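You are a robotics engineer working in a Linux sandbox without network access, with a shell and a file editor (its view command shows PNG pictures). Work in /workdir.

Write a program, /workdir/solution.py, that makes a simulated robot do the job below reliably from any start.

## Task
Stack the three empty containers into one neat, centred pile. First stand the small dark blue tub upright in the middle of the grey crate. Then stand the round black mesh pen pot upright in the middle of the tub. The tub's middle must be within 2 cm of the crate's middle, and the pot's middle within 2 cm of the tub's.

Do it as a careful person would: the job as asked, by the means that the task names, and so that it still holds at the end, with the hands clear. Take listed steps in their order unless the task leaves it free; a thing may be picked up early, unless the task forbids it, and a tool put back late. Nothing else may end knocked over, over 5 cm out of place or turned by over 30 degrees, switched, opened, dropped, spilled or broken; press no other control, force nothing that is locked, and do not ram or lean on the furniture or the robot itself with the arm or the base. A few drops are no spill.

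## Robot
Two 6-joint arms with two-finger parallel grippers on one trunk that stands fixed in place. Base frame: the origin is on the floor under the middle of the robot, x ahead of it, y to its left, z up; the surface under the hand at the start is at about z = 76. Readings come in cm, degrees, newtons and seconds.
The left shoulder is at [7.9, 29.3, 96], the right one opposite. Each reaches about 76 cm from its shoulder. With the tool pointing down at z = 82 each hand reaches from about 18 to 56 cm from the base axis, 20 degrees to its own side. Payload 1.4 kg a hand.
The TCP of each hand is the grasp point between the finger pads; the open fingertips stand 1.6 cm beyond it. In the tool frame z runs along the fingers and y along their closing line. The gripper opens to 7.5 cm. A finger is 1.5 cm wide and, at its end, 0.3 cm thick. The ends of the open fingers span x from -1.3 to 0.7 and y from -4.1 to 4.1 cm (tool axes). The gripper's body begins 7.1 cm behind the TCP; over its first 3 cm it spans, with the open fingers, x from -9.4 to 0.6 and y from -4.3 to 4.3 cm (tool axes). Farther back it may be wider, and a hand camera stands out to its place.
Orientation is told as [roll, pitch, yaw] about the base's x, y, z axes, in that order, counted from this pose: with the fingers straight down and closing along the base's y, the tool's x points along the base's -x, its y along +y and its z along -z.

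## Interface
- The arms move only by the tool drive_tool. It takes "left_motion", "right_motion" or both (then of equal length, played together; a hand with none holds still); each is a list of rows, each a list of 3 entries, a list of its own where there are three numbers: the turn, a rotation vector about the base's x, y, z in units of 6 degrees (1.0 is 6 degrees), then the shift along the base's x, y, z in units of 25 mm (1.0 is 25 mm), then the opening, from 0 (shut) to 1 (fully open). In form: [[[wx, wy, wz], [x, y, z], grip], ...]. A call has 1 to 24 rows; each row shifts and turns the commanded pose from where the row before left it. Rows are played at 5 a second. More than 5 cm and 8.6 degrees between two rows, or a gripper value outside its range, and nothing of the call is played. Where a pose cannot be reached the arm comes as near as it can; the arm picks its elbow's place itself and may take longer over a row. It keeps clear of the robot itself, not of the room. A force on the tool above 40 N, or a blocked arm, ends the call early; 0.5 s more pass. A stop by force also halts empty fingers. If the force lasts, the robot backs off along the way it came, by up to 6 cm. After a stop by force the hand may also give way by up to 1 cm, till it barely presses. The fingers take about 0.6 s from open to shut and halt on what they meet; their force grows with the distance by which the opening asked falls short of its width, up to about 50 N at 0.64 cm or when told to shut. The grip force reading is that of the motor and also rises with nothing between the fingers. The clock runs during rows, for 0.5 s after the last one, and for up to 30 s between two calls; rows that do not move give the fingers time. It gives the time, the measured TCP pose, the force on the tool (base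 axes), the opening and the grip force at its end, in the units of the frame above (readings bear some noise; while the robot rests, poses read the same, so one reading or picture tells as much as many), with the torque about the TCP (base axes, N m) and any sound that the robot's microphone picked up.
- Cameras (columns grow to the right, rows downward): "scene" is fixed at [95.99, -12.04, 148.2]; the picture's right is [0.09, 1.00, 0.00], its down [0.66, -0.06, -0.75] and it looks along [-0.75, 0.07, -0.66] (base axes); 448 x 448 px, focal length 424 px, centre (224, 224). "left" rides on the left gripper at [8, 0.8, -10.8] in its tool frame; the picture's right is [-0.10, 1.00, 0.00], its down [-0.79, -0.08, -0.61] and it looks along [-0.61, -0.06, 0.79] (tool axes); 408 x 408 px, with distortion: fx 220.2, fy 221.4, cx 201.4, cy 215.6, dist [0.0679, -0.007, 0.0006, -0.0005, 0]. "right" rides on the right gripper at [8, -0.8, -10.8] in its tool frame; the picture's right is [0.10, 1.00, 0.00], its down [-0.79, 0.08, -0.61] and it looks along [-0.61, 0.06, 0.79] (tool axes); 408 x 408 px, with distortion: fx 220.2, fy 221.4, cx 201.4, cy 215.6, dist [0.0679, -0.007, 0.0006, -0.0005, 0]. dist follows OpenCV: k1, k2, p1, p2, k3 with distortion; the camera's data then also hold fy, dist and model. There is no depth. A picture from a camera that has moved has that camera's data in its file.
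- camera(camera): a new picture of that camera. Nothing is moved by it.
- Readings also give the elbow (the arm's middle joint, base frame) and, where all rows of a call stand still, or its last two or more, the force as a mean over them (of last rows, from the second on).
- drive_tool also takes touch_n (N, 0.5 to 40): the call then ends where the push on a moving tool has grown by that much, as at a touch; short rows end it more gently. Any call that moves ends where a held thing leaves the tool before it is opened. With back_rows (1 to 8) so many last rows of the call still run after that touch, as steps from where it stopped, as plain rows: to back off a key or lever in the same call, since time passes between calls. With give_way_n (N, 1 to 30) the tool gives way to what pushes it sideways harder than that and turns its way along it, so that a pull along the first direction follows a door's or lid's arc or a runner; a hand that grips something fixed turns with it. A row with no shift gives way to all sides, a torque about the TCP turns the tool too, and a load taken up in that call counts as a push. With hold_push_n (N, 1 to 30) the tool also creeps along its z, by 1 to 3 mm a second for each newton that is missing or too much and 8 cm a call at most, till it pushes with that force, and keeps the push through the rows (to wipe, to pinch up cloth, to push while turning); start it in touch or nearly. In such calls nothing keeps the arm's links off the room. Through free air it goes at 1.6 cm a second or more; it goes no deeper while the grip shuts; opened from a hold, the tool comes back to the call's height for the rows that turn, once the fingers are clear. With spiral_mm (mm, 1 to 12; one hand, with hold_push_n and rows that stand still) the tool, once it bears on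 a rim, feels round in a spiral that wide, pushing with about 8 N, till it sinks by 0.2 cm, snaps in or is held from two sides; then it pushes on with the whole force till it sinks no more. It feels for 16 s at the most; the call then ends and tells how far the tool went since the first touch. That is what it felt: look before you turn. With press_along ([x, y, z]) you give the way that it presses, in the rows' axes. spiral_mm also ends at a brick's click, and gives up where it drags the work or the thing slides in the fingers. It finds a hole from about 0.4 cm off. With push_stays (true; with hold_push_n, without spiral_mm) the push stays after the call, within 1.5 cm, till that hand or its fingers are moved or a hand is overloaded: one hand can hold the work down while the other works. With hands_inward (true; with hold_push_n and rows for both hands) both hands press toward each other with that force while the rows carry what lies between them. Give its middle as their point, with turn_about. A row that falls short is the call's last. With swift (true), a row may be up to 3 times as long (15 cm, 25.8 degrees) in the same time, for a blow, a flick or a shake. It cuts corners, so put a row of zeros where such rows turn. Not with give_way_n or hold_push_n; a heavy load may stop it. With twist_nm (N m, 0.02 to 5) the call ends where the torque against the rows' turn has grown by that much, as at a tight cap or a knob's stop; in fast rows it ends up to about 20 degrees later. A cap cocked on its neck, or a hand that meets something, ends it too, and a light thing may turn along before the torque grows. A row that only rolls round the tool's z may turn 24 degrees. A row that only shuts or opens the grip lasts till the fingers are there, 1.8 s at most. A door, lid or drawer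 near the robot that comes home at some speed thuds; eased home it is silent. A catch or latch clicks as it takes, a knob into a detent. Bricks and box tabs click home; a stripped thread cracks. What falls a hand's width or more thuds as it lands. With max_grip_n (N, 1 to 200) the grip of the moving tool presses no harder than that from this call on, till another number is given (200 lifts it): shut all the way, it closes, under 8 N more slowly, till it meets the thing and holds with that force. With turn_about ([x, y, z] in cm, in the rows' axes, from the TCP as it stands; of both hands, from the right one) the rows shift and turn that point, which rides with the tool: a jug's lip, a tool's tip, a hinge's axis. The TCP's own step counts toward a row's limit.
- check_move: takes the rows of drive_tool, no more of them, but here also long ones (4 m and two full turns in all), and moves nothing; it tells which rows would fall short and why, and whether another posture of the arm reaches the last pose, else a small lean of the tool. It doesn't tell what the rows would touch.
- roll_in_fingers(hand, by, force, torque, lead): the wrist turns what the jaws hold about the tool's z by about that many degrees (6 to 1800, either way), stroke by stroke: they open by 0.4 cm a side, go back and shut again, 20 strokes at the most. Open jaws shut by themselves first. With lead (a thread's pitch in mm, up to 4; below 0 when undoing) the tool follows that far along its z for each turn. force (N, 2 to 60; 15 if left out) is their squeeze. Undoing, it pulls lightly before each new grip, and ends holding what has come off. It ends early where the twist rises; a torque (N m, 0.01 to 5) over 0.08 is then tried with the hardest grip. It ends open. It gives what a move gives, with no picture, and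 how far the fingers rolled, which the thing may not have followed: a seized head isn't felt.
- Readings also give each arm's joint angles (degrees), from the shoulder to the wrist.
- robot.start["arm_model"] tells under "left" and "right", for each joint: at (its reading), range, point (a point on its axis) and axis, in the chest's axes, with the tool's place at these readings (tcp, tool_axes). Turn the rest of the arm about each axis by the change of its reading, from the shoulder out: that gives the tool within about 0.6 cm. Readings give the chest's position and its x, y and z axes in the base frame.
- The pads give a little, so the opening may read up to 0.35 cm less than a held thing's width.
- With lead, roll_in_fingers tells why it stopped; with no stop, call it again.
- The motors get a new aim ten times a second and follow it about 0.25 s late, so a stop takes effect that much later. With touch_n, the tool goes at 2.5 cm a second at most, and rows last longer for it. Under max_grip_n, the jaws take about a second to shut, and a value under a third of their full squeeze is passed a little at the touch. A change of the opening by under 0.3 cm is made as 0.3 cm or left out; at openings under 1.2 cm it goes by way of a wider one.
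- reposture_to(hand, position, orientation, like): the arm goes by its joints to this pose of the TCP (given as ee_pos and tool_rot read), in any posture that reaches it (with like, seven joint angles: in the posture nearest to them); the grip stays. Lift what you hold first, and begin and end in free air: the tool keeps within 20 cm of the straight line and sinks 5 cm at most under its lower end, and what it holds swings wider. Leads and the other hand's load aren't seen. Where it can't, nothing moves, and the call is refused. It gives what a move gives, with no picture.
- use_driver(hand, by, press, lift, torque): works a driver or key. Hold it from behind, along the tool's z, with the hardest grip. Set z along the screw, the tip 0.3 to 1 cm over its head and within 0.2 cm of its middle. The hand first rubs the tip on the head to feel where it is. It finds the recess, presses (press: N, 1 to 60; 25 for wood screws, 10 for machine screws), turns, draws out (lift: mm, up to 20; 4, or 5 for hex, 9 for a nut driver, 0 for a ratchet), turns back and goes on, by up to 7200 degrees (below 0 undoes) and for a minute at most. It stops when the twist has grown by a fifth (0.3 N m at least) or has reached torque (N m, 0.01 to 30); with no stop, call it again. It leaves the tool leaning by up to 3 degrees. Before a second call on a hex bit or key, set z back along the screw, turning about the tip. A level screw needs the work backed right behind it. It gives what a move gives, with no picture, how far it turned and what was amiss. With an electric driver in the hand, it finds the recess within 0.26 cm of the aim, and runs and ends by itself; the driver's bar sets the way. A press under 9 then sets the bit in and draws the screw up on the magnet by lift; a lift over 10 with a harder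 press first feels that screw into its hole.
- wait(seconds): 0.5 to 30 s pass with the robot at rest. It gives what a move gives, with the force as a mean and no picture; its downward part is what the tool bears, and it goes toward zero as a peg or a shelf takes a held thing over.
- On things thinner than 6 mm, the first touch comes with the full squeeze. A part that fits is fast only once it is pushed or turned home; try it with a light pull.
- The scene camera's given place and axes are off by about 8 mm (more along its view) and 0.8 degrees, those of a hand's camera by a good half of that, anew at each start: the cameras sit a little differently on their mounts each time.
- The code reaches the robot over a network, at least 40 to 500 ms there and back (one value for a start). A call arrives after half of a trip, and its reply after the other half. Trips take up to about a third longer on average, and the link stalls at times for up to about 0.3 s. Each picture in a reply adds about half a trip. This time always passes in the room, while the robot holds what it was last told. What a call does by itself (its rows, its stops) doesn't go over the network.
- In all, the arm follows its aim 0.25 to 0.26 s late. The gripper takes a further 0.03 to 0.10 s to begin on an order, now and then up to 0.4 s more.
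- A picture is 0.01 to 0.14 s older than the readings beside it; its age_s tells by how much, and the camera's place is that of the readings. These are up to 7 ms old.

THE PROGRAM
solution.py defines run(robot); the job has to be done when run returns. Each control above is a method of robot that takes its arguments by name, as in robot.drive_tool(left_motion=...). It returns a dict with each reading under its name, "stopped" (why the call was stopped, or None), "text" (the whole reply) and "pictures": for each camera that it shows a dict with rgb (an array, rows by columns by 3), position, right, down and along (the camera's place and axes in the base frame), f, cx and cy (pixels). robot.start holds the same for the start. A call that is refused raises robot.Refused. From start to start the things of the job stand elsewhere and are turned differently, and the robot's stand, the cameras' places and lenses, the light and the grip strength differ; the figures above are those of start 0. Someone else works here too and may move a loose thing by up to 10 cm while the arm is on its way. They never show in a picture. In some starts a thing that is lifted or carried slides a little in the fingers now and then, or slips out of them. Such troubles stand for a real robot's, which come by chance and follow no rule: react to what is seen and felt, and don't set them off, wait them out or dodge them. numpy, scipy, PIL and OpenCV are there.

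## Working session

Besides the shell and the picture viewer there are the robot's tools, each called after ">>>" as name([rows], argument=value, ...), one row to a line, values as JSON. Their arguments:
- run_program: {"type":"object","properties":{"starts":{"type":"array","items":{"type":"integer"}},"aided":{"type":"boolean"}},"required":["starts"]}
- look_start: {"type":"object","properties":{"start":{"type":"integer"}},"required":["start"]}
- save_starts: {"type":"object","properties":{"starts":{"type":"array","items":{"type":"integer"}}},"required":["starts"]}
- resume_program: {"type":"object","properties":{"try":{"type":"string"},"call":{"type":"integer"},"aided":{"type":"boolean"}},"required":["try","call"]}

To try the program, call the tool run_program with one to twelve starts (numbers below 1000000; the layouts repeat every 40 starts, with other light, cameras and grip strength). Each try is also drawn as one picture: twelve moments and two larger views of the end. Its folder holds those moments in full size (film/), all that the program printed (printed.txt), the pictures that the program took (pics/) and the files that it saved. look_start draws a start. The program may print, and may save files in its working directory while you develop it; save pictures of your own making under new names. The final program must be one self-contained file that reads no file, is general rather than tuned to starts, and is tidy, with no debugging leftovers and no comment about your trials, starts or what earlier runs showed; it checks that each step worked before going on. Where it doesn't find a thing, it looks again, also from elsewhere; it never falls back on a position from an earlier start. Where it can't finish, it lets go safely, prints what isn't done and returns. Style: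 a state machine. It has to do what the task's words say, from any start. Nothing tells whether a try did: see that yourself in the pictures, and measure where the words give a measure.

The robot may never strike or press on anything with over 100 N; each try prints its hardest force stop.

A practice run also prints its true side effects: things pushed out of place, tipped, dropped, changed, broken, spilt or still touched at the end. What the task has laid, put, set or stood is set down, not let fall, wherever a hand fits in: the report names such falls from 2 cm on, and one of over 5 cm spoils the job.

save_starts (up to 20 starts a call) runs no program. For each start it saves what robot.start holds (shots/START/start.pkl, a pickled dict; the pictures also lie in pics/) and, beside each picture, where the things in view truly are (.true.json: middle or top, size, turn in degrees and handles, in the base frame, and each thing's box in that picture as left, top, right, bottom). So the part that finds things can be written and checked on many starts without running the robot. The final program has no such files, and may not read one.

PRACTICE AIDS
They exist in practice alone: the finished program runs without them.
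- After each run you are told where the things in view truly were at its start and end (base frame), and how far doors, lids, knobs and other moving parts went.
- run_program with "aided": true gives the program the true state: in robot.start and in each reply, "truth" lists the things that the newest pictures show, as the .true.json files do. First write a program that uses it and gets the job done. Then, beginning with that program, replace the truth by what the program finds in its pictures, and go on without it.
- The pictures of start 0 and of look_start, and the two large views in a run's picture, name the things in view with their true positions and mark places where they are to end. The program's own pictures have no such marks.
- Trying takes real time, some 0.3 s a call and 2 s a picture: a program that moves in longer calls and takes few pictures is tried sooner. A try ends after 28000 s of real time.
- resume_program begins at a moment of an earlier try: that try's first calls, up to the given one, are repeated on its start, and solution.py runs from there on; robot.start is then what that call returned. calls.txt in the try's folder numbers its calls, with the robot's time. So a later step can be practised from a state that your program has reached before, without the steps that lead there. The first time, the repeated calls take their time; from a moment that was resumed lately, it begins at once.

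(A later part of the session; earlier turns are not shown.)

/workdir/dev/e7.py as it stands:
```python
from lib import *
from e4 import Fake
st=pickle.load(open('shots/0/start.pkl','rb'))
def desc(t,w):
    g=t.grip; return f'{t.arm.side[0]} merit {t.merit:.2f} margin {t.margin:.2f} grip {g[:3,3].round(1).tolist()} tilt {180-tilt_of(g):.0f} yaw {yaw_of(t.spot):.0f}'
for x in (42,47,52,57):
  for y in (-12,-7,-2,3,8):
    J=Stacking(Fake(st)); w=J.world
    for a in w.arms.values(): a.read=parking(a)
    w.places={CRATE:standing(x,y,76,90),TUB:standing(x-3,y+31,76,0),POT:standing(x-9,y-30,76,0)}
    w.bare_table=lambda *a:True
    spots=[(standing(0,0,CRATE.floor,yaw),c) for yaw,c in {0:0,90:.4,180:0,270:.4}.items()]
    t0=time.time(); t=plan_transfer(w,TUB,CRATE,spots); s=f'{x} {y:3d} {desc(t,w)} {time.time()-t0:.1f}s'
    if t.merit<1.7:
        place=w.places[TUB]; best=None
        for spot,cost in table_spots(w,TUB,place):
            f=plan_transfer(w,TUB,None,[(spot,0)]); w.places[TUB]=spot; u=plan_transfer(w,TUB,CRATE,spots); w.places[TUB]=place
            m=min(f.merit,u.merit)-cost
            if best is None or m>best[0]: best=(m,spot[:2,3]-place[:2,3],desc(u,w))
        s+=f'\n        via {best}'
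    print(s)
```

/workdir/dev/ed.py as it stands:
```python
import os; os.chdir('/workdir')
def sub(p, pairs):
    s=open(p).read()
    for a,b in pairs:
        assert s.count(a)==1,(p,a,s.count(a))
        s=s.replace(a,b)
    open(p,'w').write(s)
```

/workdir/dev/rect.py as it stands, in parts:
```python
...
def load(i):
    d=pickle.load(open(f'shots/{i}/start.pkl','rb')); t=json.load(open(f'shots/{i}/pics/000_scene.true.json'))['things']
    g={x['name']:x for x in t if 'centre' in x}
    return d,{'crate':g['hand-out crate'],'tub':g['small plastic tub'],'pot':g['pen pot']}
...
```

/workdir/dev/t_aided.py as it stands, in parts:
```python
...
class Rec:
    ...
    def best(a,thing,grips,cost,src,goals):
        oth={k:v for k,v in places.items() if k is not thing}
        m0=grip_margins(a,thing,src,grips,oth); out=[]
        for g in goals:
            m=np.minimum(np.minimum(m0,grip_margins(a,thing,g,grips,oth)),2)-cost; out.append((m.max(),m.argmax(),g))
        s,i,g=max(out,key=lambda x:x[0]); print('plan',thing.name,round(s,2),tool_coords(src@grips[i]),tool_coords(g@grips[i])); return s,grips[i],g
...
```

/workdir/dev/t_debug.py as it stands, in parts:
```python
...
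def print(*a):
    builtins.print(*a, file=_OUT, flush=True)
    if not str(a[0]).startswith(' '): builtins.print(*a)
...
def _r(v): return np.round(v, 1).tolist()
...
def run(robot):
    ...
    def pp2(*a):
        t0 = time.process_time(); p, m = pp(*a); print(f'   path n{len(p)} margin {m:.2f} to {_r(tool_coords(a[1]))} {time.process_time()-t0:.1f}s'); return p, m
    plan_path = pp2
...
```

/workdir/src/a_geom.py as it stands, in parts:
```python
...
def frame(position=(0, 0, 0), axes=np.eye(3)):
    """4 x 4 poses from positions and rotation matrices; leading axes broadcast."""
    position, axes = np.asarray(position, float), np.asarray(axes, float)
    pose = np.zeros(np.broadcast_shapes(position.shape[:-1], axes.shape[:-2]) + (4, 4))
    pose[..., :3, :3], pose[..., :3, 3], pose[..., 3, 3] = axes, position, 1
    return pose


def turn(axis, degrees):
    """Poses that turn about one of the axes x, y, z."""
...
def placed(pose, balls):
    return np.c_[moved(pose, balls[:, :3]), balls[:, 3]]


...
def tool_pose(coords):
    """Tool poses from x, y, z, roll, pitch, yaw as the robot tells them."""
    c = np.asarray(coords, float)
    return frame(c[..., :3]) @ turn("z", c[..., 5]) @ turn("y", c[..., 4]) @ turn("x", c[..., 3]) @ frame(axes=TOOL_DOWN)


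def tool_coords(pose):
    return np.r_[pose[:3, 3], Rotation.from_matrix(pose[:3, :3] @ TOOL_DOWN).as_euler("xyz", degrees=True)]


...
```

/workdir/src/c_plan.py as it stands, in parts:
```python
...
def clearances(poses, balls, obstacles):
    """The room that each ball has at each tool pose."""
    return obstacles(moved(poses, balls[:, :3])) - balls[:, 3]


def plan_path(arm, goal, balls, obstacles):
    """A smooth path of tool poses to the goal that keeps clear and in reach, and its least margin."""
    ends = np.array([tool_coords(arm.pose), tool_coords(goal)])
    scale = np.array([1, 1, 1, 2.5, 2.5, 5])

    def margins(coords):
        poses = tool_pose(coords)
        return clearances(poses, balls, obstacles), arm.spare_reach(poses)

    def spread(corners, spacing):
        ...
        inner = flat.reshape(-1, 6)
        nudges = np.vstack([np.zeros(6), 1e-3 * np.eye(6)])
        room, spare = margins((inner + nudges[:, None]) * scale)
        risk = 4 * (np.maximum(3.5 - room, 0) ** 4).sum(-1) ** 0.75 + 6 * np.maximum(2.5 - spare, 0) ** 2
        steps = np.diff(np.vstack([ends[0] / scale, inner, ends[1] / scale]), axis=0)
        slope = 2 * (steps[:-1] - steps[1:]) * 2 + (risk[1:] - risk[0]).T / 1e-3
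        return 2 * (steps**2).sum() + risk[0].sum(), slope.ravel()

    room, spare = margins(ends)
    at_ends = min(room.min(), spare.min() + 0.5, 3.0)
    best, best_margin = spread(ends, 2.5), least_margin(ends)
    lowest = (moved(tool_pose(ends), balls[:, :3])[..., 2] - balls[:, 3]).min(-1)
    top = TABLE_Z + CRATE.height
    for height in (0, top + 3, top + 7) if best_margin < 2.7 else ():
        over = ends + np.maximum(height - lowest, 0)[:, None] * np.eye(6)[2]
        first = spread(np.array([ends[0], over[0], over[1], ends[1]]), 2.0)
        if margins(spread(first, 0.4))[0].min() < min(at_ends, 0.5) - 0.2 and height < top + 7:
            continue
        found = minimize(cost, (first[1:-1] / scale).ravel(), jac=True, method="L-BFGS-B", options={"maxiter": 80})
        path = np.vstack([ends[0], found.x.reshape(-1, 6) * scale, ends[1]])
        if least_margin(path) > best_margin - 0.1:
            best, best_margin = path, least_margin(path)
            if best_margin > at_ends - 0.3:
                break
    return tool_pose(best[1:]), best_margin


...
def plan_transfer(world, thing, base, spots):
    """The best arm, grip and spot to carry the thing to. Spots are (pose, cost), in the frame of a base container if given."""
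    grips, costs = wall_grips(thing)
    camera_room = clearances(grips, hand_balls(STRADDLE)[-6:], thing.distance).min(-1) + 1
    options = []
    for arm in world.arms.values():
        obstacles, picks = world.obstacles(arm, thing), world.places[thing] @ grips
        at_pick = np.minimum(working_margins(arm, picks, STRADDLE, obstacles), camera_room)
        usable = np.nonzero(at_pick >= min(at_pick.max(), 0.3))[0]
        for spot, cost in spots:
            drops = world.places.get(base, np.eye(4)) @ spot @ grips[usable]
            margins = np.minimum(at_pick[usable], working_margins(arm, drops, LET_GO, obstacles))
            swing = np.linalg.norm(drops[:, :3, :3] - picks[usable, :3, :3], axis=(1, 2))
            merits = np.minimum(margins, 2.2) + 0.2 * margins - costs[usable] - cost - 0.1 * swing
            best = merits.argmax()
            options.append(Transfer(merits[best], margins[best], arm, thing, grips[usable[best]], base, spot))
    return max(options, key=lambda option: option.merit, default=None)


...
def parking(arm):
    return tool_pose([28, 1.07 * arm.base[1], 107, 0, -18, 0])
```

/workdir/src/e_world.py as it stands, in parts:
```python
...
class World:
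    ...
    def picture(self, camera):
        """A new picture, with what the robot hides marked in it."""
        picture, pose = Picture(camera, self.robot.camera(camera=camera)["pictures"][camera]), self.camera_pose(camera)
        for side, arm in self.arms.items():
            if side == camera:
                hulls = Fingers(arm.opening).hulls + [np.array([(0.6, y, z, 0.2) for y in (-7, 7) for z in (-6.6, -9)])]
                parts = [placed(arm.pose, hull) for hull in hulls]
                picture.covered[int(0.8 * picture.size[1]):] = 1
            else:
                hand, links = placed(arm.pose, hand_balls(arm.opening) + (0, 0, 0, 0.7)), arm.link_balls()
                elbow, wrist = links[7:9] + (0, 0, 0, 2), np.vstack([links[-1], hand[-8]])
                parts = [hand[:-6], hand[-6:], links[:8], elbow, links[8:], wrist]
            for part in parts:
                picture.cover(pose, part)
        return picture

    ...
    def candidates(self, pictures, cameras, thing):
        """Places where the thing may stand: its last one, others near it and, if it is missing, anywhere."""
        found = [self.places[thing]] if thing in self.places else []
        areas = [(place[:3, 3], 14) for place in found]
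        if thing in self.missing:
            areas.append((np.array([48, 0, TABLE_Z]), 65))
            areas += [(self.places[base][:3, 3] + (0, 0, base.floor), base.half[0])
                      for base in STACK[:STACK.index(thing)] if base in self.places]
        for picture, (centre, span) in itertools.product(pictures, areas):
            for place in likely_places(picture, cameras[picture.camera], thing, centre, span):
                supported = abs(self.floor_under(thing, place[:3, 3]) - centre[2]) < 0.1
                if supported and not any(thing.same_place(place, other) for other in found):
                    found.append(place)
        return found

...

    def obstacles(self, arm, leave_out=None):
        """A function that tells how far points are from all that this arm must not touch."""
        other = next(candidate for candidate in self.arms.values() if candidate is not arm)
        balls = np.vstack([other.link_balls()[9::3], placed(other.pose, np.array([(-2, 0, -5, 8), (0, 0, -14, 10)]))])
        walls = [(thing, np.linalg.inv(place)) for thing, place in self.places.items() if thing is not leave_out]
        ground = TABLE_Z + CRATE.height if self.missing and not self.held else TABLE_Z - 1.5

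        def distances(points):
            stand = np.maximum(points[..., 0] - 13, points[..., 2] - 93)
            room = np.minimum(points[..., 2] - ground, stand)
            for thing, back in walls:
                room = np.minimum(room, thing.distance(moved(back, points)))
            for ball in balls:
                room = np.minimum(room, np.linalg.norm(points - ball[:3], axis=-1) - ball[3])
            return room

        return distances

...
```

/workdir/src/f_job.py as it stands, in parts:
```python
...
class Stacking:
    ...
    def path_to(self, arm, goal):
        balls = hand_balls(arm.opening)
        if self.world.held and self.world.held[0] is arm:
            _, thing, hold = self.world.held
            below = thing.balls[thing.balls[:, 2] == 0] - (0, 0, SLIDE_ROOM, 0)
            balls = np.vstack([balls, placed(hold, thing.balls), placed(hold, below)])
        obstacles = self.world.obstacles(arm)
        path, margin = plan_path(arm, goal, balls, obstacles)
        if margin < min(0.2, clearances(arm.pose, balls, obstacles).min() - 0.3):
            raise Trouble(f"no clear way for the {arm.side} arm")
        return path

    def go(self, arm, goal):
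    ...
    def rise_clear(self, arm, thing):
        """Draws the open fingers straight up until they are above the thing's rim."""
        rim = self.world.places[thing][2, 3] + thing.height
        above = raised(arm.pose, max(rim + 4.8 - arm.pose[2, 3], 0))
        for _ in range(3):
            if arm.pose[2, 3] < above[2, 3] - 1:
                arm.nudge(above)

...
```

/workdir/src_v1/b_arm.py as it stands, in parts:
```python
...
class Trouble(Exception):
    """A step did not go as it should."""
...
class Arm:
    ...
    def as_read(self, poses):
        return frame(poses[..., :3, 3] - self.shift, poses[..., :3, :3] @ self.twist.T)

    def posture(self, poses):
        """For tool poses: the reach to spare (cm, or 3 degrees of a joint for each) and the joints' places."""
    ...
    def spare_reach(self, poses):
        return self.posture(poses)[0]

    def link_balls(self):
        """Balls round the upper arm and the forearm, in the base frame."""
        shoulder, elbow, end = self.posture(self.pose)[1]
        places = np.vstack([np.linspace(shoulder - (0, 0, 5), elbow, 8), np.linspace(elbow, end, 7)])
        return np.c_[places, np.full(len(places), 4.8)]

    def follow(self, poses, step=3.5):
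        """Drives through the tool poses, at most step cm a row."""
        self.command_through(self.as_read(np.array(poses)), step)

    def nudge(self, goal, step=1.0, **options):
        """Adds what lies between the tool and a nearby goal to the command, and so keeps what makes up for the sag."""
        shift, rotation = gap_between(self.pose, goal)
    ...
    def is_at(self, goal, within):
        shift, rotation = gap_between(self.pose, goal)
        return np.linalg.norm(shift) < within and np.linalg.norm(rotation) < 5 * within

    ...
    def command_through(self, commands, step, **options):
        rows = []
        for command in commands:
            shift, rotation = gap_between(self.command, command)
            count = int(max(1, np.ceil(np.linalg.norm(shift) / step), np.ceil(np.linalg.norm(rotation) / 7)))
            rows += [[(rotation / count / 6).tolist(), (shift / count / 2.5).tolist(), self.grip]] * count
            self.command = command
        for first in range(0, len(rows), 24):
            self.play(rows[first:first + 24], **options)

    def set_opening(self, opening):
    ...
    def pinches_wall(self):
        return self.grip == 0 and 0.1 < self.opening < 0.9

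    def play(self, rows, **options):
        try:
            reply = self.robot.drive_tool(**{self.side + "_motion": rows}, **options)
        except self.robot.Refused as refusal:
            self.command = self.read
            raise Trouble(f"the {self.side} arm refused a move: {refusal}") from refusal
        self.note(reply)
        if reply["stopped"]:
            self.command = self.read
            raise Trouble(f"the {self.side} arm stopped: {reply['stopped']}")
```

```bash
cd /workdir; export OMP_NUM_THREADS=1 OPENBLAS_NUM_THREADS=1; grep -c 'out of reach' runs/0{08,09,10,11}_*/dbg.txt | grep -v ':0'; PYTHONPATH=dev python3 - <<'E'
from ed import sub
sub('src/b_arm.py',[('''    def link_balls(self):
        """Balls round the upper arm and the forearm, in the base frame."""
        shoulder, elbow, end = self.posture(self.pose)[1]
''','''    def link_balls(self, pose):
        """Balls round the upper arm and the forearm with the tool at that pose, in the base frame."""
        shoulder, elbow, end = self.posture(pose)[1]
'''),
('''        self.command_through(self.as_read(np.array(poses)), step)
''','''        self.command_through(self.as_read(np.array(poses)), step)
        if not self.is_at(poses[-1], 3.5):
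            raise Trouble(f"the {self.side} arm fell short")
'''),
('''        for _ in range(3):
            if not self.is_at(goal, within):
''','''        if not self.is_at(goal, 6):
            raise Trouble(f"the {self.side} hand is not near where it should be")
        for _ in range(3):
            if not self.is_at(goal, within):
'''),
('''            self.play(rows[first:first + 24], **options)
''','''            if not self.play(rows[first:first + 24], **options):
                break
'''),
('0.1 < self.opening < 0.9','0.1 < self.opening < 1.6'),
('''    def play(self, rows, **options):
''','''    def play(self, rows, **options):
        """Plays rows and tells whether all of them were within reach."""
'''),
('''        if reply["stopped"]:
            self.command = self.read
            raise Trouble(f"the {self.side} arm stopped: {reply['stopped']}")
''','''        reached = "out of reach" not in reply["text"]
        if reply["stopped"] or not reached:
            self.command = self.read
        if reply["stopped"]:
            raise Trouble(f"the {self.side} arm {reply['stopped']}")
        return reached
''')])
sub('src/c_plan.py',[('''    """A smooth path of tool poses to the goal that keeps clear and in reach, and its least margin."""''','''    """A smooth path of tool poses to the goal that keeps clear and in reach."""'''),
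('''    room, spare = margins(ends)
    at_ends = min(room.min(), spare.min() + 0.5, 3.0)
''','''    room, spare = margins(ends)
    at_start, at_goal = np.minimum(room.min(-1), spare + 0.5)
    at_ends = min(at_start, at_goal, 3.0)
'''),
('''    return tool_pose(best[1:]), best_margin
''','''    if best_margin < min(0.2, at_start - 0.3):
        raise Trouble(f"no clear way for the {arm.side} arm")
    return tool_pose(best[1:])
'''),
('world.obstacles(arm, thing), world','world.obstacles(arm, leave_out=thing, other_parked=True), world')])
sub('src/e_world.py',[('arm.link_balls()','arm.link_balls(arm.pose)'),
('def obstacles(self, arm, leave_out=None):','def obstacles(self, arm, leave_out=None, other_parked=False):'),
('''        balls = np.vstack([other.link_balls()[9::3], placed(other.pose, np.array([(-2, 0, -5, 8), (0, 0, -14, 10)]))])
''','''        pose = parking(other) if other_parked else other.pose
        balls = np.vstack([other.link_balls(pose)[9::3], placed(pose, np.array([(-2, 0, -5, 8), (0, 0, -14, 10)]))])
'''),
('''                    found.append(place)
''','''                    flipped = found and place[:3, 0] @ found[0][:3, 0] < 0
                    found.append(place @ turn("z", 180) if flipped else place)
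''')])
sub('src/f_job.py',[('''        obstacles = self.world.obstacles(arm)
        path, margin = plan_path(arm, goal, balls, obstacles)
        if margin < min(0.2, clearances(arm.pose, balls, obstacles).min() - 0.3):
            raise Trouble(f"no clear way for the {arm.side} arm")
        return path
''','''        return plan_path(arm, goal, balls, self.world.obstacles(arm))
''')])
sub('dev/t_debug.py',[("p, m = pp(*a); print(f'   path n{len(p)} margin {m:.2f} to {_r(tool_coords(a[1]))} {time.process_time()-t0:.1f}s'); return p, m","p = pp(*a); q = np.vstack([[a[0].pose], p]); m = clearances(q, a[2], a[3]).min(-1); sp = a[0].spare_reach(q); print(f'   path n{len(p)} margin {m[1:].min():.2f} start {m[0]:.1f} mid {m[len(m)//4:-len(m)//4].min():.1f} spare {sp[0]:.1f} {sp[1:].min():.1f} top {q[:,2,3].max():.0f} to {_r(tool_coords(a[1]))} {time.process_time()-t0:.1f}s'); return p")])
import pickle
L=pickle.load(open('runs/011_start115/log.pkl','rb')); print([l for l in L[12][2]['text'].split('\n') if 'reach' in l])
E
cat src/*.py dev/t_debug.py > solution.py; python3 -c "import solution"; python3 dev/e7.py | cut -c1-170 | grep -v via; grep 'path n' runs/011_start11{3,4,8}/dbg.txt runs/011_start102/dbg.txt | awk '$6<0.3' | head
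```

```text
runs/010_start102/dbg.txt:28
runs/011_start115/dbg.txt:22
runs/011_start117/dbg.txt:2
runs/011_start30/dbg.txt:1
['left hand out of reach, approached as far as the arm can: row 21 (row 21: joint 6 at its end (1 is at the shoulder); short by 0.1 cm and 3.0 degrees)']
42 -12 r merit -6.18 margin -3.95 grip [-10.4, -0.8, 6.5] tilt 11 yaw 90 0.0s
42  -7 r merit -10.37 margin -6.78 grip [4.0, -6.1, 7.2] tilt 35 yaw 180 0.0s
42  -2 r merit -12.46 margin -8.72 grip [-10.5, -0.1, 7.9] tilt 35 yaw 180 0.0s
42   3 r merit -12.39 margin -8.62 grip [-10.5, 0.1, 7.9] tilt 45 yaw 180 0.0s
42   8 l merit -7.79 margin -5.34 grip [-10.4, 0.4, 6.5] tilt 21 yaw 90 0.0s
47 -12 r merit -3.93 margin -1.72 grip [4.0, -6.0, 6.5] tilt 30 yaw 180 0.0s
47  -7 l merit -9.65 margin -6.81 grip [-10.4, 0.2, 6.5] tilt 35 yaw 90 0.0s
47  -2 l merit -6.87 margin -4.10 grip [10.5, -0.2, 7.9] tilt 30 yaw 180 0.0s
47   3 r merit -12.39 margin -8.62 grip [-10.5, 0.1, 7.9] tilt 45 yaw 180 0.0s
47   8 r merit -11.30 margin -7.71 grip [-10.5, 0.1, 7.9] tilt 45 yaw 180 0.0s
52 -12 r merit -3.84 margin -2.33 grip [1.0, -6.1, 7.2] tilt 35 yaw 0 0.0s
52  -7 r merit -5.31 margin -1.99 grip [-4.0, -6.1, 7.9] tilt 40 yaw 0 0.0s
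52  -2 r merit -12.39 margin -8.62 grip [-10.5, 0.1, 7.9] tilt 45 yaw 180 0.0s
52   3 r merit -8.76 margin -5.59 grip [-10.5, 0.1, 7.9] tilt 45 yaw 180 0.0s
52   8 l merit -13.13 margin -10.12 grip [-10.4, -0.2, 6.5] tilt 35 yaw 0 0.0s
57 -12 r merit -9.99 margin -6.56 grip [-2.0, -6.1, 7.9] tilt 40 yaw 0 0.0s
57  -7 l merit -8.26 margin -6.02 grip [0.1, -6.1, 7.2] tilt 7 yaw 180 0.0s
57  -2 l merit -6.63 margin -3.78 grip [1.2, -6.1, 7.9] tilt 7 yaw 180 0.0s
57   3 l merit -1.41 margin -0.27 grip [1.0, 6.0, 6.5] tilt 7 yaw 0 0.0s
57   8 l merit -5.18 margin -2.33 grip [3.4, 6.1, 7.2] tilt 16 yaw -90 0.0s
```

```bash
cd /workdir && ls && wc -l src/*.py dev/*.py && cat src/a_geom.py src/b_arm.py
```

```text
dev
pics
runs
shots
solution.py
src
src_v1
start0
   217 src/a_geom.py
   176 src/b_arm.py
   157 src/c_plan.py
   185 src/d_see.py
   157 src/e_world.py
   313 src/f_job.py
    18 dev/col.py
    12 dev/data.py
    11 dev/e1.py
    15 dev/e10.py
    31 dev/e11.py
    15 dev/e2.py
    43 dev/e3.py
    34 dev/e4.py
    15 dev/e5.py
    17 dev/e6.py
    21 dev/e7.py
    15 dev/e8.py
    12 dev/e9.py
     7 dev/ed.py
    62 dev/kin.py
    20 dev/lib.py
    12 dev/mont.py
    19 dev/rect.py
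    14 dev/st.py
    12 dev/summ.py
    82 dev/t_aided.py
    65 dev/t_debug.py
    94 dev/v0.py
  1851 total
import contextlib
import itertools
from collections import namedtuple

import cv2
import numpy as np
from scipy.optimize import minimize
from scipy.spatial.transform import Rotation

# ------------------------------------------------------------------ geometry (cm, degrees)

TABLE_Z = 76.0
SIDES = ("left", "right")
TOOL_DOWN = np.diag([-1.0, 1.0, -1.0])


def frame(position=(0, 0, 0), axes=np.eye(3)):
    """4 x 4 poses from positions and rotation matrices; leading axes broadcast."""
    position, axes = np.asarray(position, float), np.asarray(axes, float)
    pose = np.zeros(np.broadcast_shapes(position.shape[:-1], axes.shape[:-2]) + (4, 4))
    pose[..., :3, :3], pose[..., :3, 3], pose[..., 3, 3] = axes, position, 1
    return pose


def turn(axis, degrees):
    """Poses that turn about one of the axes x, y, z."""
    i = "xyz".index(axis)
    j, k = (i + 1) % 3, (i + 2) % 3
    angle = np.radians(degrees)
    pose = frame(np.zeros(np.shape(angle) + (3,)))
    pose[..., j, j] = pose[..., k, k] = np.cos(angle)
    pose[..., k, j], pose[..., j, k] = np.sin(angle), -np.sin(angle)
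    return pose


def moved(pose, points):
    return points @ np.swapaxes(pose[..., :3, :3], -1, -2) + pose[..., None, :3, 3]


def placed(pose, balls):
    return np.c_[moved(pose, balls[:, :3]), balls[:, 3]]


def raised(pose, height):
    return frame((0, 0, height)) @ pose


def standing(x, y, z, yaw):
    return frame((x, y, z)) @ turn("z", yaw)


def yaw_of(pose):
    return np.degrees(np.arctan2(pose[1, 0], pose[0, 0]))


def gap_between(a, b):
    """Shift and turn (a rotation vector) that lead from pose a to pose b, in base axes."""
    return b[:3, 3] - a[:3, 3], Rotation.from_matrix(b[:3, :3] @ a[:3, :3].T).as_rotvec(degrees=True)


def tool_pose(coords):
    """Tool poses from x, y, z, roll, pitch, yaw as the robot tells them."""
    c = np.asarray(coords, float)
    return frame(c[..., :3]) @ turn("z", c[..., 5]) @ turn("y", c[..., 4]) @ turn("x", c[..., 3]) @ frame(axes=TOOL_DOWN)


def tool_coords(pose):
    return np.r_[pose[:3, 3], Rotation.from_matrix(pose[:3, :3] @ TOOL_DOWN).as_euler("xyz", degrees=True)]


def outline(half_x, half_y, radius, z, step):
    """Points round a level rounded rectangle, and their outward normals."""
    points, normals = [], []
    for quarter, (out, along) in enumerate([(half_x, half_y), (half_y, half_x)] * 2):
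        axes = turn("z", 90 * quarter)[:3, :3]
        count = round(2 * (along - radius) / step)
        for i in range(count):
            points.append(axes @ (out, ((2 * i + 1) / count - 1) * (along - radius), z))
            normals.append(axes[:, 0])
        count = round(np.pi / 2 * radius / step)
        for i in range(count):
            normal = turn("z", 90 * (i + 0.5) / count)[:3, 0]
            points.append(axes @ ((out - radius, along - radius, z) + radius * normal))
            normals.append(axes @ normal)
    return np.array(points), np.array(normals)


# ------------------------------------------------------------------ the containers

# How an edge looks: weights of the steps, from outside to inside, in brightness, in brightness
# either way, in colour away from the table's orange, and in colour toward blue.
LIGHT_GREY = (1.0, 0.0, 1.0, -1.0)
DARK_GREY = (-0.35, 0.6, 1.2, -2.0)
DARK_BLUE = (-0.25, 0.25, 1.1, 1.4)
LIT = (1.0, 0.0, 0.0, 0.0)


def edges(points, outward, look, tangents=None):
    """Rows of point, outward direction, tangent and look. Edges are level unless tangents are given."""
    tangents = np.cross(outward, (0, 0, 1)) if tangents is None else tangents
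    return np.hstack([np.broadcast_to(part, (len(points), np.shape(part)[-1])) for part in (points, outward, tangents, look)])


class Container:
    """An open container. Its frame lies under the middle of its foot, x along its length."""

    yaws = range(0, 180, 3)
    least_support = 0.47  # the share of its edges that a picture must confirm

    def __init__(self, name, length, width, height, corner, taper, wall, floor):
        self.name, self.half, self.height = name, np.array([length, width]) / 2, height
        self.corner, self.taper, self.wall, self.floor = corner, taper, wall, floor
        levels = [self.ring(z, step=2.5)[0] for z in np.linspace(0, height, 4)]
        self.balls = np.c_[np.vstack(levels), np.zeros(sum(map(len, levels)))]
        self.fine_rim = self.ring(height, step=0.15)

    def ring(self, z, inset=0.0, step=1.0):
        inset += self.taper * (1 - z / self.height)
        return outline(*(self.half - inset), self.corner - inset, z, step)

    def beside_wall(self, points):
        """Level distance of points in its frame from the wall's middle, below 0 inside."""
        x = np.abs(points[..., 0]) - (self.half[0] - self.corner)
        y = np.abs(points[..., 1]) - (self.half[1] - self.corner)
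        outside = np.hypot(np.maximum(x, 0), np.maximum(y, 0)) + np.minimum(np.maximum(x, y), 0) - self.corner
        return outside + self.wall / 2 + self.taper * np.clip(1 - points[..., 2] / self.height, 0, 1)

    def distance(self, points):
        """Distance of points in its frame from its walls, below 0 within them."""
        side, above = np.abs(self.beside_wall(points)) - self.wall / 2, points[..., 2] - self.height
        return np.hypot(np.maximum(side, 0), np.maximum(above, 0)) + np.minimum(np.maximum(side, above), 0)

    def surrounds(self, pose, point):
        return self.beside_wall(moved(np.linalg.inv(pose), point[None]))[0] < 0

    def same_place(self, a, b, within=1.2):
        twist = (yaw_of(a) - yaw_of(b) + 90) % 180 - 90 if len(self.yaws) > 1 else 0
        return np.linalg.norm(a[:3, 3] - b[:3, 3]) < within and abs(twist) < 4 * within

    def faces(self, eye, points, normals):
        """Whether the wall's outer face at these points is turned toward the eye."""
        return ((eye - points) * (normals - (0, 0, self.taper / self.height))).sum(-1) > 0

    def flanks(self, eye, look):
        """The two upright edges of its silhouette."""
        points, normals = self.fine_rim
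        front = self.faces(eye, points, normals)
        flanks = [np.zeros((0, 13))]
        for i in np.nonzero(front != np.roll(front, 1))[0]:
            down = -self.taper * normals[i] - (0, 0, self.height)
            shares = np.linspace(0.12, 0.88, int(self.height))[:, None]
            flanks.append(edges(points[i] + shares * down, normals[i], look, down / np.linalg.norm(down)))
        return np.vstack(flanks)

    def hides(self, eye, points):
        """Which of the points in its frame lie behind its walls or under its floor."""
        rays = eye - points
        first, last = (np.clip((z - points[:, 2]) / np.maximum(rays[:, 2], 1e-3), 0, 1) for z in (0, self.height))
        side = self.beside_wall(points + np.linspace(first, last, 10)[..., None] * rays)
        meets, leaves = side.min(0) < self.wall / 2 - 0.1, side.max(0) > -self.wall / 2 - 0.1
        return meets & (leaves | (points[:, 2] < 0.1)) & (last > 0.002)


class Crate(Container):
    least_support = 0.38

    def __init__(self):
        super().__init__("crate", 40.0, 30.0, 17.0, corner=2.0, taper=0.0, wall=1.0, floor=1.2)
        inner, normals = self.ring(self.height, self.wall, 1.2)
        hole, sides = outline(1.25, 1.25, 0, self.floor, 1.25)
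        grid = [(4.256 * (i - 3.5), 4.82 * (j - 2), 0) for i in range(8) for j in range(5)]
        self.rings = [edges(*self.ring(self.height, 0, 1.2), LIGHT_GREY), edges(inner, -normals, LIT),
                      np.vstack([edges(hole + place, -sides, LIGHT_GREY) for place in grid])]
        self.foot = edges(*self.ring(0, 0.4, 1.2), LIGHT_GREY)

    def edges(self, eye):
        outer, inner, holes = self.rings
        shown = [holes[~self.hides(eye, holes[:, :3])], self.flanks(eye, LIGHT_GREY),
                 self.foot[self.faces(eye, self.foot[:, :3], self.foot[:, 3:6])]]
        return np.vstack(shown + [outer, inner] * int(eye[2] > self.height + 2))


class Tub(Container):
    def __init__(self):
        super().__init__("tub", 21.5, 12.7, 9.1, corner=2.0, taper=0.82, wall=0.25, floor=0.3)
        self.rings = [edges(*self.ring(z, 0, 0.5), DARK_BLUE) for z in (self.height, 0)]

    def edges(self, eye):
        rim, foot = self.rings
        near = self.faces(eye, rim[:, :3], rim[:, 3:6])
        return np.vstack([rim[~near], edges(rim[near, :3], rim[near, 3:6], LIT), self.flanks(eye, DARK_BLUE),
                          foot[self.faces(eye, foot[:, :3], foot[:, 3:6])]])


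class Pot(Container):
    yaws = [0]

    def __init__(self):
        super().__init__("pot", 8.0, 8.0, 9.8, corner=4.0, taper=0.0, wall=0.35, floor=0.3)
        inner, normals = self.ring(9.5, 0.5, 0.4)
        self.rings = [edges(*self.ring(9.5, -0.15, 0.4), DARK_GREY), edges(inner, -normals, DARK_GREY),
                      edges(*self.ring(0.5, -0.1, 0.4), DARK_GREY)]
        # The wire bands at its rim and foot: middle line, half section, and which of their two outlines show.
        self.bands = [(self.ring(9.5, 0.18, 0.4), np.array([0.17, 0.17, 0.36]), (1, -1)),
                      (self.ring(0.52, 0.18, 0.4), np.array([0.18, 0.18, 0.54]), (1,))]

    def edges(self, eye):
        shown = [self.flanks(eye, DARK_GREY)]
        for (points, normals), section, signs in self.bands:
            tangents = np.cross(normals, (0, 0, 1))
            across = np.cross(eye - points, tangents) * np.sign(eye[2] - points[:, 2:])
            across /= np.linalg.norm(across * section, axis=1, keepdims=True)
            shown += [edges(points + s * across * section**2, s * across, DARK_GREY, tangents) for s in signs]
        return np.vstack(shown)


STACK = CRATE, TUB, POT = Crate(), Tub(), Pot()


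# ------------------------------------------------------------------ the arms

FULL_OPENING = 7.5


class Trouble(Exception):
    """A step did not go as it should."""


def hand_balls(opening):
    """Balls (x, y, z, radius) that fill a hand, in its tool frame. The fingertips come first."""
    tips = [(0.2, 1.2, 0.3), (-0.8, 1.2, 0.3), (0.1, -0.4, 0.6), (-1.4, -0.4, 0.6), (0, -2, 1), (-2.3, -2, 1)]
    roots = [(0, -4.5, 1.6), (-4.5, -4.5, 1.6), (0, -7, 2.3), (-4.5, -7, 2.3), (-8.8, -7, 2.3)]
    balls = [(x, s * (opening / 2 + thick - 0.45), z, 0.45) for x, z, thick in tips + roots for s in (-1, 1)]
    balls += [(x, y, -8.5, 1.1) for x in (-0.5, -4.4, -8.3) for y in (-3.4, 0, 3.4)]
    balls += [(-4.4, 0, z, 3.2) for z in (-11, -15, -19)] + [(-8.5, 0, -16.6, 3.5)]
    balls += [(x, 0, -12, 0.9) for x in (0.5, 2.5, 4.5, 6.5)] + [(8.9, y, -12, 1.8) for y in (-0.8, 0.8)]
    return np.array(balls)


TIP_BALLS = 12


class Fingers:
    """The fingers as the hand's own camera sees them, in the tool frame."""

    INNER = np.array([(0.55, 0, 1.47), (-0.73, 0, 1.37), (-2.23, 0, -0.5), (-4.12, 0, -3.5)])
    OUTER = np.array([(0.55, 0.18, 1.47), (0.55, 0.42, 0), (0.55, 0.94, -2), (0.55, 2.04, -4.5)])
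    ROOT = np.array([(0.55, 3.1, -6.6), (-6.3, 0, -7)])

    def __init__(self, opening):
        self.hulls, pieces = [], []
        for mirror in np.array([(1, 1, 1), (1, -1, 1)]):
            inner, outer, root = ((part + (0, opening / 2, 0)) * mirror for part in (self.INNER, self.OUTER, self.ROOT))
            self.hulls.append(np.c_[np.vstack([inner, outer, root]), np.full(10, 0.22)])
            for line, outward in ((inner, (0, -1, 0.3)), (outer, (0, 1, 0.3))):
                for a, b in zip(line, line[1:]):
                    length = np.linalg.norm(b - a)
                    points = np.linspace(a, b, int(4 * length) + 2)[1:-1]
                    pieces.append(edges(points, mirror * outward, DARK_GREY, (b - a) / length))
        self.rows = np.vstack(pieces)

    def edges(self, eye):
        return self.rows


class Arm:
    """One arm: its kinematics, its readings and how far they are off."""

    def __init__(self, robot, side):
        self.robot, self.side = robot, side
        model = robot.start["arm_model"][side]
        point, tool = np.array(model["point"]), frame(model["tcp"], np.transpose(model["tool_axes"]))
        self.base = np.r_[point[0, :2], point[1, 2]] + robot.start["chest position"]
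        self.shoulder_out = np.linalg.norm(point[1, :2] - point[0, :2])
        self.upper, self.fore = np.linalg.norm(point[3] - point[1]), np.linalg.norm(point[4] - point[3])
        wrist = point[6] + tool[:3, 2] * (tool[:3, 2] @ (point[5] - point[6]))
        self.neck = np.linalg.norm(wrist - point[4])
        self.wrist = moved(np.linalg.inv(tool), wrist[None])[0]
        self.pitch_limit, self.roll_limit = model["range"][4][1], model["range"][6][1]
        self.shift, self.twist = np.zeros(3), np.eye(3)
        self.mount = None  # the camera's pose in the tool frame
        self.travel = np.inf  # how far it has moved since its camera last told where it is
        self.command = self.read = self.reading(robot.start)
        self.grip, self.opening = 1.0, robot.start[side + "_width"]

    def reading(self, reply):
        return tool_pose(np.r_[reply[self.side + "_ee_pos"], reply[self.side + "_tool_rot"]])

    def note(self, reply):
        shift, rotation = gap_between(self.read, self.reading(reply))
        way = np.linalg.norm(np.r_[shift, 0.3 * rotation])
        self.read, self.opening = self.reading(reply), reply[self.side + "_width"]
        self.travel, self.shift = self.travel + way, self.shift * np.exp(-way / 60)

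    @property
    def pose(self):
        """Where the tool is believed to be."""
        return frame(self.read[:3, 3] + self.shift, self.read[:3, :3] @ self.twist)

    def believe(self, pose):
        self.travel = 0.0
        self.shift, self.twist = pose[:3, 3] - self.read[:3, 3], self.read[:3, :3].T @ pose[:3, :3]

    def as_read(self, poses):
        return frame(poses[..., :3, 3] - self.shift, poses[..., :3, :3] @ self.twist.T)

    def posture(self, poses):
        """For tool poses: the reach to spare (cm, or 3 degrees of a joint for each) and the joints' places."""
        poses = self.as_read(poses)
        wrist = moved(poses, self.wrist[None])[..., 0, :] - self.base
        radius = np.hypot(wrist[..., 0], wrist[..., 1])
        out, up = wrist * (1, 1, 0) / radius[..., None], np.array([0, 0, 1.0])
        pitch = np.arctan2((poses[..., :3, 2] * out).sum(-1), poses[..., 2, 2]) % (2 * np.pi)
        ahead = radius - self.shoulder_out - self.neck * np.sin(pitch)
        above = wrist[..., 2] - self.neck * np.cos(pitch)
        span = np.hypot(ahead, above)
        bend = np.arccos(np.clip((span**2 - self.upper**2 - self.fore**2) / (2 * self.upper * self.fore), -1, 1))
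        lean = np.arctan2(ahead, above) - np.arctan2(self.fore * np.sin(bend), self.upper + self.fore * np.cos(bend))
        wrist_pitch = np.degrees(pitch - lean - bend) - 13.8
        across = np.cos(pitch)[..., None] * out - np.sin(pitch)[..., None] * up
        roll = np.degrees(np.arctan2((poses[..., :3, 1] * across).sum(-1), (poses[..., :3, 0] * across).sum(-1)))
        spare = np.minimum.reduce([self.upper + self.fore - span, radius - 17, span - 18,
                                   (self.pitch_limit - abs(wrist_pitch)) / 3, (self.roll_limit - abs(roll)) / 3])
        shoulder = self.base + self.shoulder_out * out
        elbow = shoulder + self.upper * (np.sin(lean)[..., None] * out + np.cos(lean)[..., None] * up)
        return spare, (shoulder, elbow, shoulder + ahead[..., None] * out + above[..., None] * up)

    def spare_reach(self, poses):
        return self.posture(poses)[0]

    def link_balls(self, pose):
        """Balls round the upper arm and the forearm with the tool at that pose, in the base frame."""
        shoulder, elbow, end = self.posture(pose)[1]
        places = np.vstack([np.linspace(shoulder - (0, 0, 5), elbow, 8), np.linspace(elbow, end, 7)])
        return np.c_[places, np.full(len(places), 4.8)]

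    def follow(self, poses, step=3.5):
        """Drives through the tool poses, at most step cm a row."""
        self.command_through(self.as_read(np.array(poses)), step)
        if not self.is_at(poses[-1], 3.5):
            raise Trouble(f"the {self.side} arm fell short")

    def nudge(self, goal, step=1.0, **options):
        """Adds what lies between the tool and a nearby goal to the command, and so keeps what makes up for the sag."""
        shift, rotation = gap_between(self.pose, goal)
        axes = Rotation.from_rotvec(rotation, degrees=True).as_matrix() @ self.command[:3, :3]
        self.command_through([frame(self.command[:3, 3] + shift, axes)], step, **options)

    def is_at(self, goal, within):
        shift, rotation = gap_between(self.pose, goal)
        return np.linalg.norm(shift) < within and np.linalg.norm(rotation) < 5 * within

    def settle(self, goal, within=0.3):
        """Takes up what the soft joints leave between the tool and a nearby goal in free air."""
        if not self.is_at(goal, 6):
            raise Trouble(f"the {self.side} hand is not near where it should be")
        for _ in range(3):
            if not self.is_at(goal, within):
                self.nudge(goal)

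    def command_through(self, commands, step, **options):
        rows = []
        for command in commands:
            shift, rotation = gap_between(self.command, command)
            count = int(max(1, np.ceil(np.linalg.norm(shift) / step), np.ceil(np.linalg.norm(rotation) / 7)))
            rows += [[(rotation / count / 6).tolist(), (shift / count / 2.5).tolist(), self.grip]] * count
            self.command = command
        for first in range(0, len(rows), 24):
            if not self.play(rows[first:first + 24], **options):
                break

    def set_opening(self, opening):
        if self.grip != opening / FULL_OPENING:
            self.grip = opening / FULL_OPENING
            self.play([[[0, 0, 0], [0, 0, 0], self.grip]] * 3)

    def pinches_wall(self):
        return self.grip == 0 and 0.1 < self.opening < 1.6

    def play(self, rows, **options):
        """Plays rows and tells whether all of them were within reach."""
        try:
            reply = self.robot.drive_tool(**{self.side + "_motion": rows}, **options)
        except self.robot.Refused as refusal:
            self.command = self.read
            raise Trouble(f"the {self.side} arm refused a move: {refusal}") from refusal
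        self.note(reply)
        reached = "out of reach" not in reply["text"]
        if reply["stopped"] or not reached:
            self.command = self.read
        if reply["stopped"]:
            raise Trouble(f"the {self.side} arm {reply['stopped']}")
        return reached
```

```bash
cd /workdir && cat src/c_plan.py
```

```text
# ------------------------------------------------------------------ planning

STRADDLE = 3.6  # opening with which the fingers go down on both sides of a wall
LET_GO = 2.2  # opening with which they leave it
SLIDE_ROOM = 3.0  # extra room under a carried thing, should it slide in the fingers


def clearances(poses, balls, obstacles):
    """The room that each ball has at each tool pose."""
    return obstacles(moved(poses, balls[:, :3])) - balls[:, 3]


def plan_path(arm, goal, balls, obstacles):
    """A smooth path of tool poses to the goal that keeps clear and in reach."""
    ends = np.array([tool_coords(arm.pose), tool_coords(goal)])
    scale = np.array([1, 1, 1, 2.5, 2.5, 5])

    def margins(coords):
        poses = tool_pose(coords)
        return clearances(poses, balls, obstacles), arm.spare_reach(poses)

    def spread(corners, spacing):
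        lengths = np.r_[0, np.cumsum(np.linalg.norm(np.diff(corners / scale, axis=0), axis=1) + 1e-6)]
        stops = np.linspace(0, lengths[-1], int(lengths[-1] / spacing) + 3)
        return np.transpose([np.interp(stops, lengths, column) for column in corners.T])

    def least_margin(path):
        room, spare = margins(spread(path, 0.4))
        return min(room.min(), spare.min() + 0.5)

    def cost(flat):
        inner = flat.reshape(-1, 6)
        nudges = np.vstack([np.zeros(6), 1e-3 * np.eye(6)])
        room, spare = margins((inner + nudges[:, None]) * scale)
        risk = 4 * (np.maximum(3.5 - room, 0) ** 4).sum(-1) ** 0.75 + 6 * np.maximum(2.5 - spare, 0) ** 2
        steps = np.diff(np.vstack([ends[0] / scale, inner, ends[1] / scale]), axis=0)
        slope = 2 * (steps[:-1] - steps[1:]) * 2 + (risk[1:] - risk[0]).T / 1e-3
        return 2 * (steps**2).sum() + risk[0].sum(), slope.ravel()

    room, spare = margins(ends)
    at_start, at_goal = np.minimum(room.min(-1), spare + 0.5)
    at_ends = min(at_start, at_goal, 3.0)
    best, best_margin = spread(ends, 2.5), least_margin(ends)
    lowest = (moved(tool_pose(ends), balls[:, :3])[..., 2] - balls[:, 3]).min(-1)
    top = TABLE_Z + CRATE.height
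    for height in (0, top + 3, top + 7) if best_margin < 2.7 else ():
        over = ends + np.maximum(height - lowest, 0)[:, None] * np.eye(6)[2]
        first = spread(np.array([ends[0], over[0], over[1], ends[1]]), 2.0)
        if margins(spread(first, 0.4))[0].min() < min(at_ends, 0.5) - 0.2 and height < top + 7:
            continue
        found = minimize(cost, (first[1:-1] / scale).ravel(), jac=True, method="L-BFGS-B", options={"maxiter": 80})
        path = np.vstack([ends[0], found.x.reshape(-1, 6) * scale, ends[1]])
        if least_margin(path) > best_margin - 0.1:
            best, best_margin = path, least_margin(path)
            if best_margin > at_ends - 0.3:
                break
    if best_margin < min(0.2, at_start - 0.3):
        raise Trouble(f"no clear way for the {arm.side} arm")
    return tool_pose(best[1:])


def wall_grips(thing):
    """Tool poses in the thing's frame that pinch its wall, and how poor a grip each is.

    A deep grip outlasts a slide, and one at the middle of a wall does not let the weight swing the thing."""
    if thing is POT:
        spots = [(bearing, thing.half[0] - 0.2, 0, 0) for bearing in range(0, 360, 10)]
    else:
        spots = [(bearing, thing.half[1], along, 0.4 * abs(along)) for bearing in (0, 180) for along in (-4, -2, -1, 0, 1, 2, 4)]
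        spots += [(bearing, thing.half[0], 0, 0.7) for bearing in (90, 270)]
    pinches = []
    for (depth, cost), tilt in itertools.product({2.6: 0, 1.9: 0.35, 1.2: 1.0}.items(), range(0, 46, 5)):
        hand = turn("y", -tilt) @ frame(axes=TOOL_DOWN)
        sides = [moved(hand, side) for side in (Fingers.INNER[1:], Fingers.OUTER)]
        middle = np.mean([np.interp(0.7 * depth, side[:, 2], side[:, 0]) for side in sides])
        pinches += [(turn("z", facing) @ frame((-middle, 0, -depth)) @ hand, cost + 0.006 * abs(tilt - 20)) for facing in (0, 180)]
    draft = turn("x", -np.degrees(np.arctan2(thing.taper, thing.height)))
    walls = [(turn("z", bearing) @ frame((along, out - thing.wall / 2, thing.height)) @ draft, cost) for bearing, out, along, cost in spots]
    pairs = list(itertools.product(walls, pinches))
    return np.array([wall[0] @ pinch[0] for wall, pinch in pairs]), np.array([wall[1] + pinch[1] for wall, pinch in pairs])


def before_rim(thing, grip, height):
    """The grip, drawn back out of the thing's mouth until the TCP is that far beyond its rim."""
    return raised(grip, thing.height + height - grip[2, 3])


def working_margins(arm, poses, opening, obstacles):
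    """For tool poses at a wall: the least room or reach to spare, there and on the way up from there."""
    balls, margins = hand_balls(opening), np.full(len(poses), 3.0)
    allowance = 0.8 * (np.arange(len(balls)) < TIP_BALLS)
    for height in (0, 3, 6):
        margins = np.minimum(margins, arm.spare_reach(raised(poses, height)) + 0.25 * height)
        usable = margins > 0
        room = (clearances(raised(poses[usable], height), balls, obstacles) + allowance).min(-1)
        margins[usable] = np.minimum(margins[usable], room)
    return margins


Transfer = namedtuple("Transfer", "merit margin arm thing grip base spot")


def plan_transfer(world, thing, base, spots):
    """The best arm, grip and spot to carry the thing to. Spots are (pose, cost), in the frame of a base container if given."""
    grips, costs = wall_grips(thing)
    camera_room = clearances(grips, hand_balls(STRADDLE)[-6:], thing.distance).min(-1) + 1
    options = []
    for arm in world.arms.values():
        obstacles, picks = world.obstacles(arm, leave_out=thing, other_parked=True), world.places[thing] @ grips
        at_pick = np.minimum(working_margins(arm, picks, STRADDLE, obstacles), camera_room)
        usable = np.nonzero(at_pick >= min(at_pick.max(), 0.3))[0]
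        for spot, cost in spots:
            drops = world.places.get(base, np.eye(4)) @ spot @ grips[usable]
            margins = np.minimum(at_pick[usable], working_margins(arm, drops, LET_GO, obstacles))
            swing = np.linalg.norm(drops[:, :3, :3] - picks[usable, :3, :3], axis=(1, 2))
            merits = np.minimum(margins, 2.2) + 0.2 * margins - costs[usable] - cost - 0.1 * swing
            best = merits.argmax()
            options.append(Transfer(merits[best], margins[best], arm, thing, grips[usable[best]], base, spot))
    return max(options, key=lambda option: option.merit, default=None)


def table_spots(world, thing, home):
    """Bare spots on the table near the thing's home, clear of the other containers and no nearer to the robot than they."""
    rims = {other: moved(place, other.balls[:, :3]) for other, place in {**world.places, thing: home}.items()}
    nearest = min(rim[:, 0].min() for rim in rims.values())
    spots = []
    for x, y in itertools.product((-5, -2.5, 0, 2.5), (-6, -3, 0, 3, 6)):
        spot, points = frame((x, y, 0)) @ home, rims[thing] + (x, y, 0)
        room = min(other.beside_wall(moved(np.linalg.inv(place), points)).min()
                   for other, place in world.places.items() if other is not thing)
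        if room > 3 and points[:, 0].min() >= nearest and world.bare_table(thing, spot):
            spots.append((spot, 0.03 * np.hypot(x, y)))
    return spots


def release_pose(arm, thing, hold, rest, obstacles):
    """The tool pose that stands the held thing at rest. It turns or leans a little where the hand needs the room."""
    yaws, yaw_cost = (np.arange(-60, 61, 5), 0.004) if thing is POT else (np.arange(-15, 16, 3), 0.1)
    yaws, leans = (grid.ravel() for grid in np.meshgrid(yaws, np.arange(-24, 25, 2)))
    poses = rest @ turn("z", yaws) @ np.linalg.inv(hold) @ turn("y", leans)
    margins = working_margins(arm, poses, LET_GO, obstacles)
    return poses[(np.minimum(margins, 1.0) - yaw_cost * abs(yaws) - 0.07 * abs(leans)).argmax()]


def lookout(arm, point):
    """A tool pose high above the table from which the hand's camera has the point in view."""
    offset = point[:2] - arm.base[:2]
    distance, yaw = np.linalg.norm(offset), np.degrees(np.arctan2(offset[1], offset[0]))
    poses = tool_pose([[*(arm.base[:2] + radius / distance * offset), 106, 0, -18, yaw]
                       for radius in np.linspace(max(distance - 7, 22), 22, 30)])
    return poses[np.argmax(arm.spare_reach(poses) > 2)]


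def parking(arm):
    return tool_pose([28, 1.07 * arm.base[1], 107, 0, -18, 0])
```

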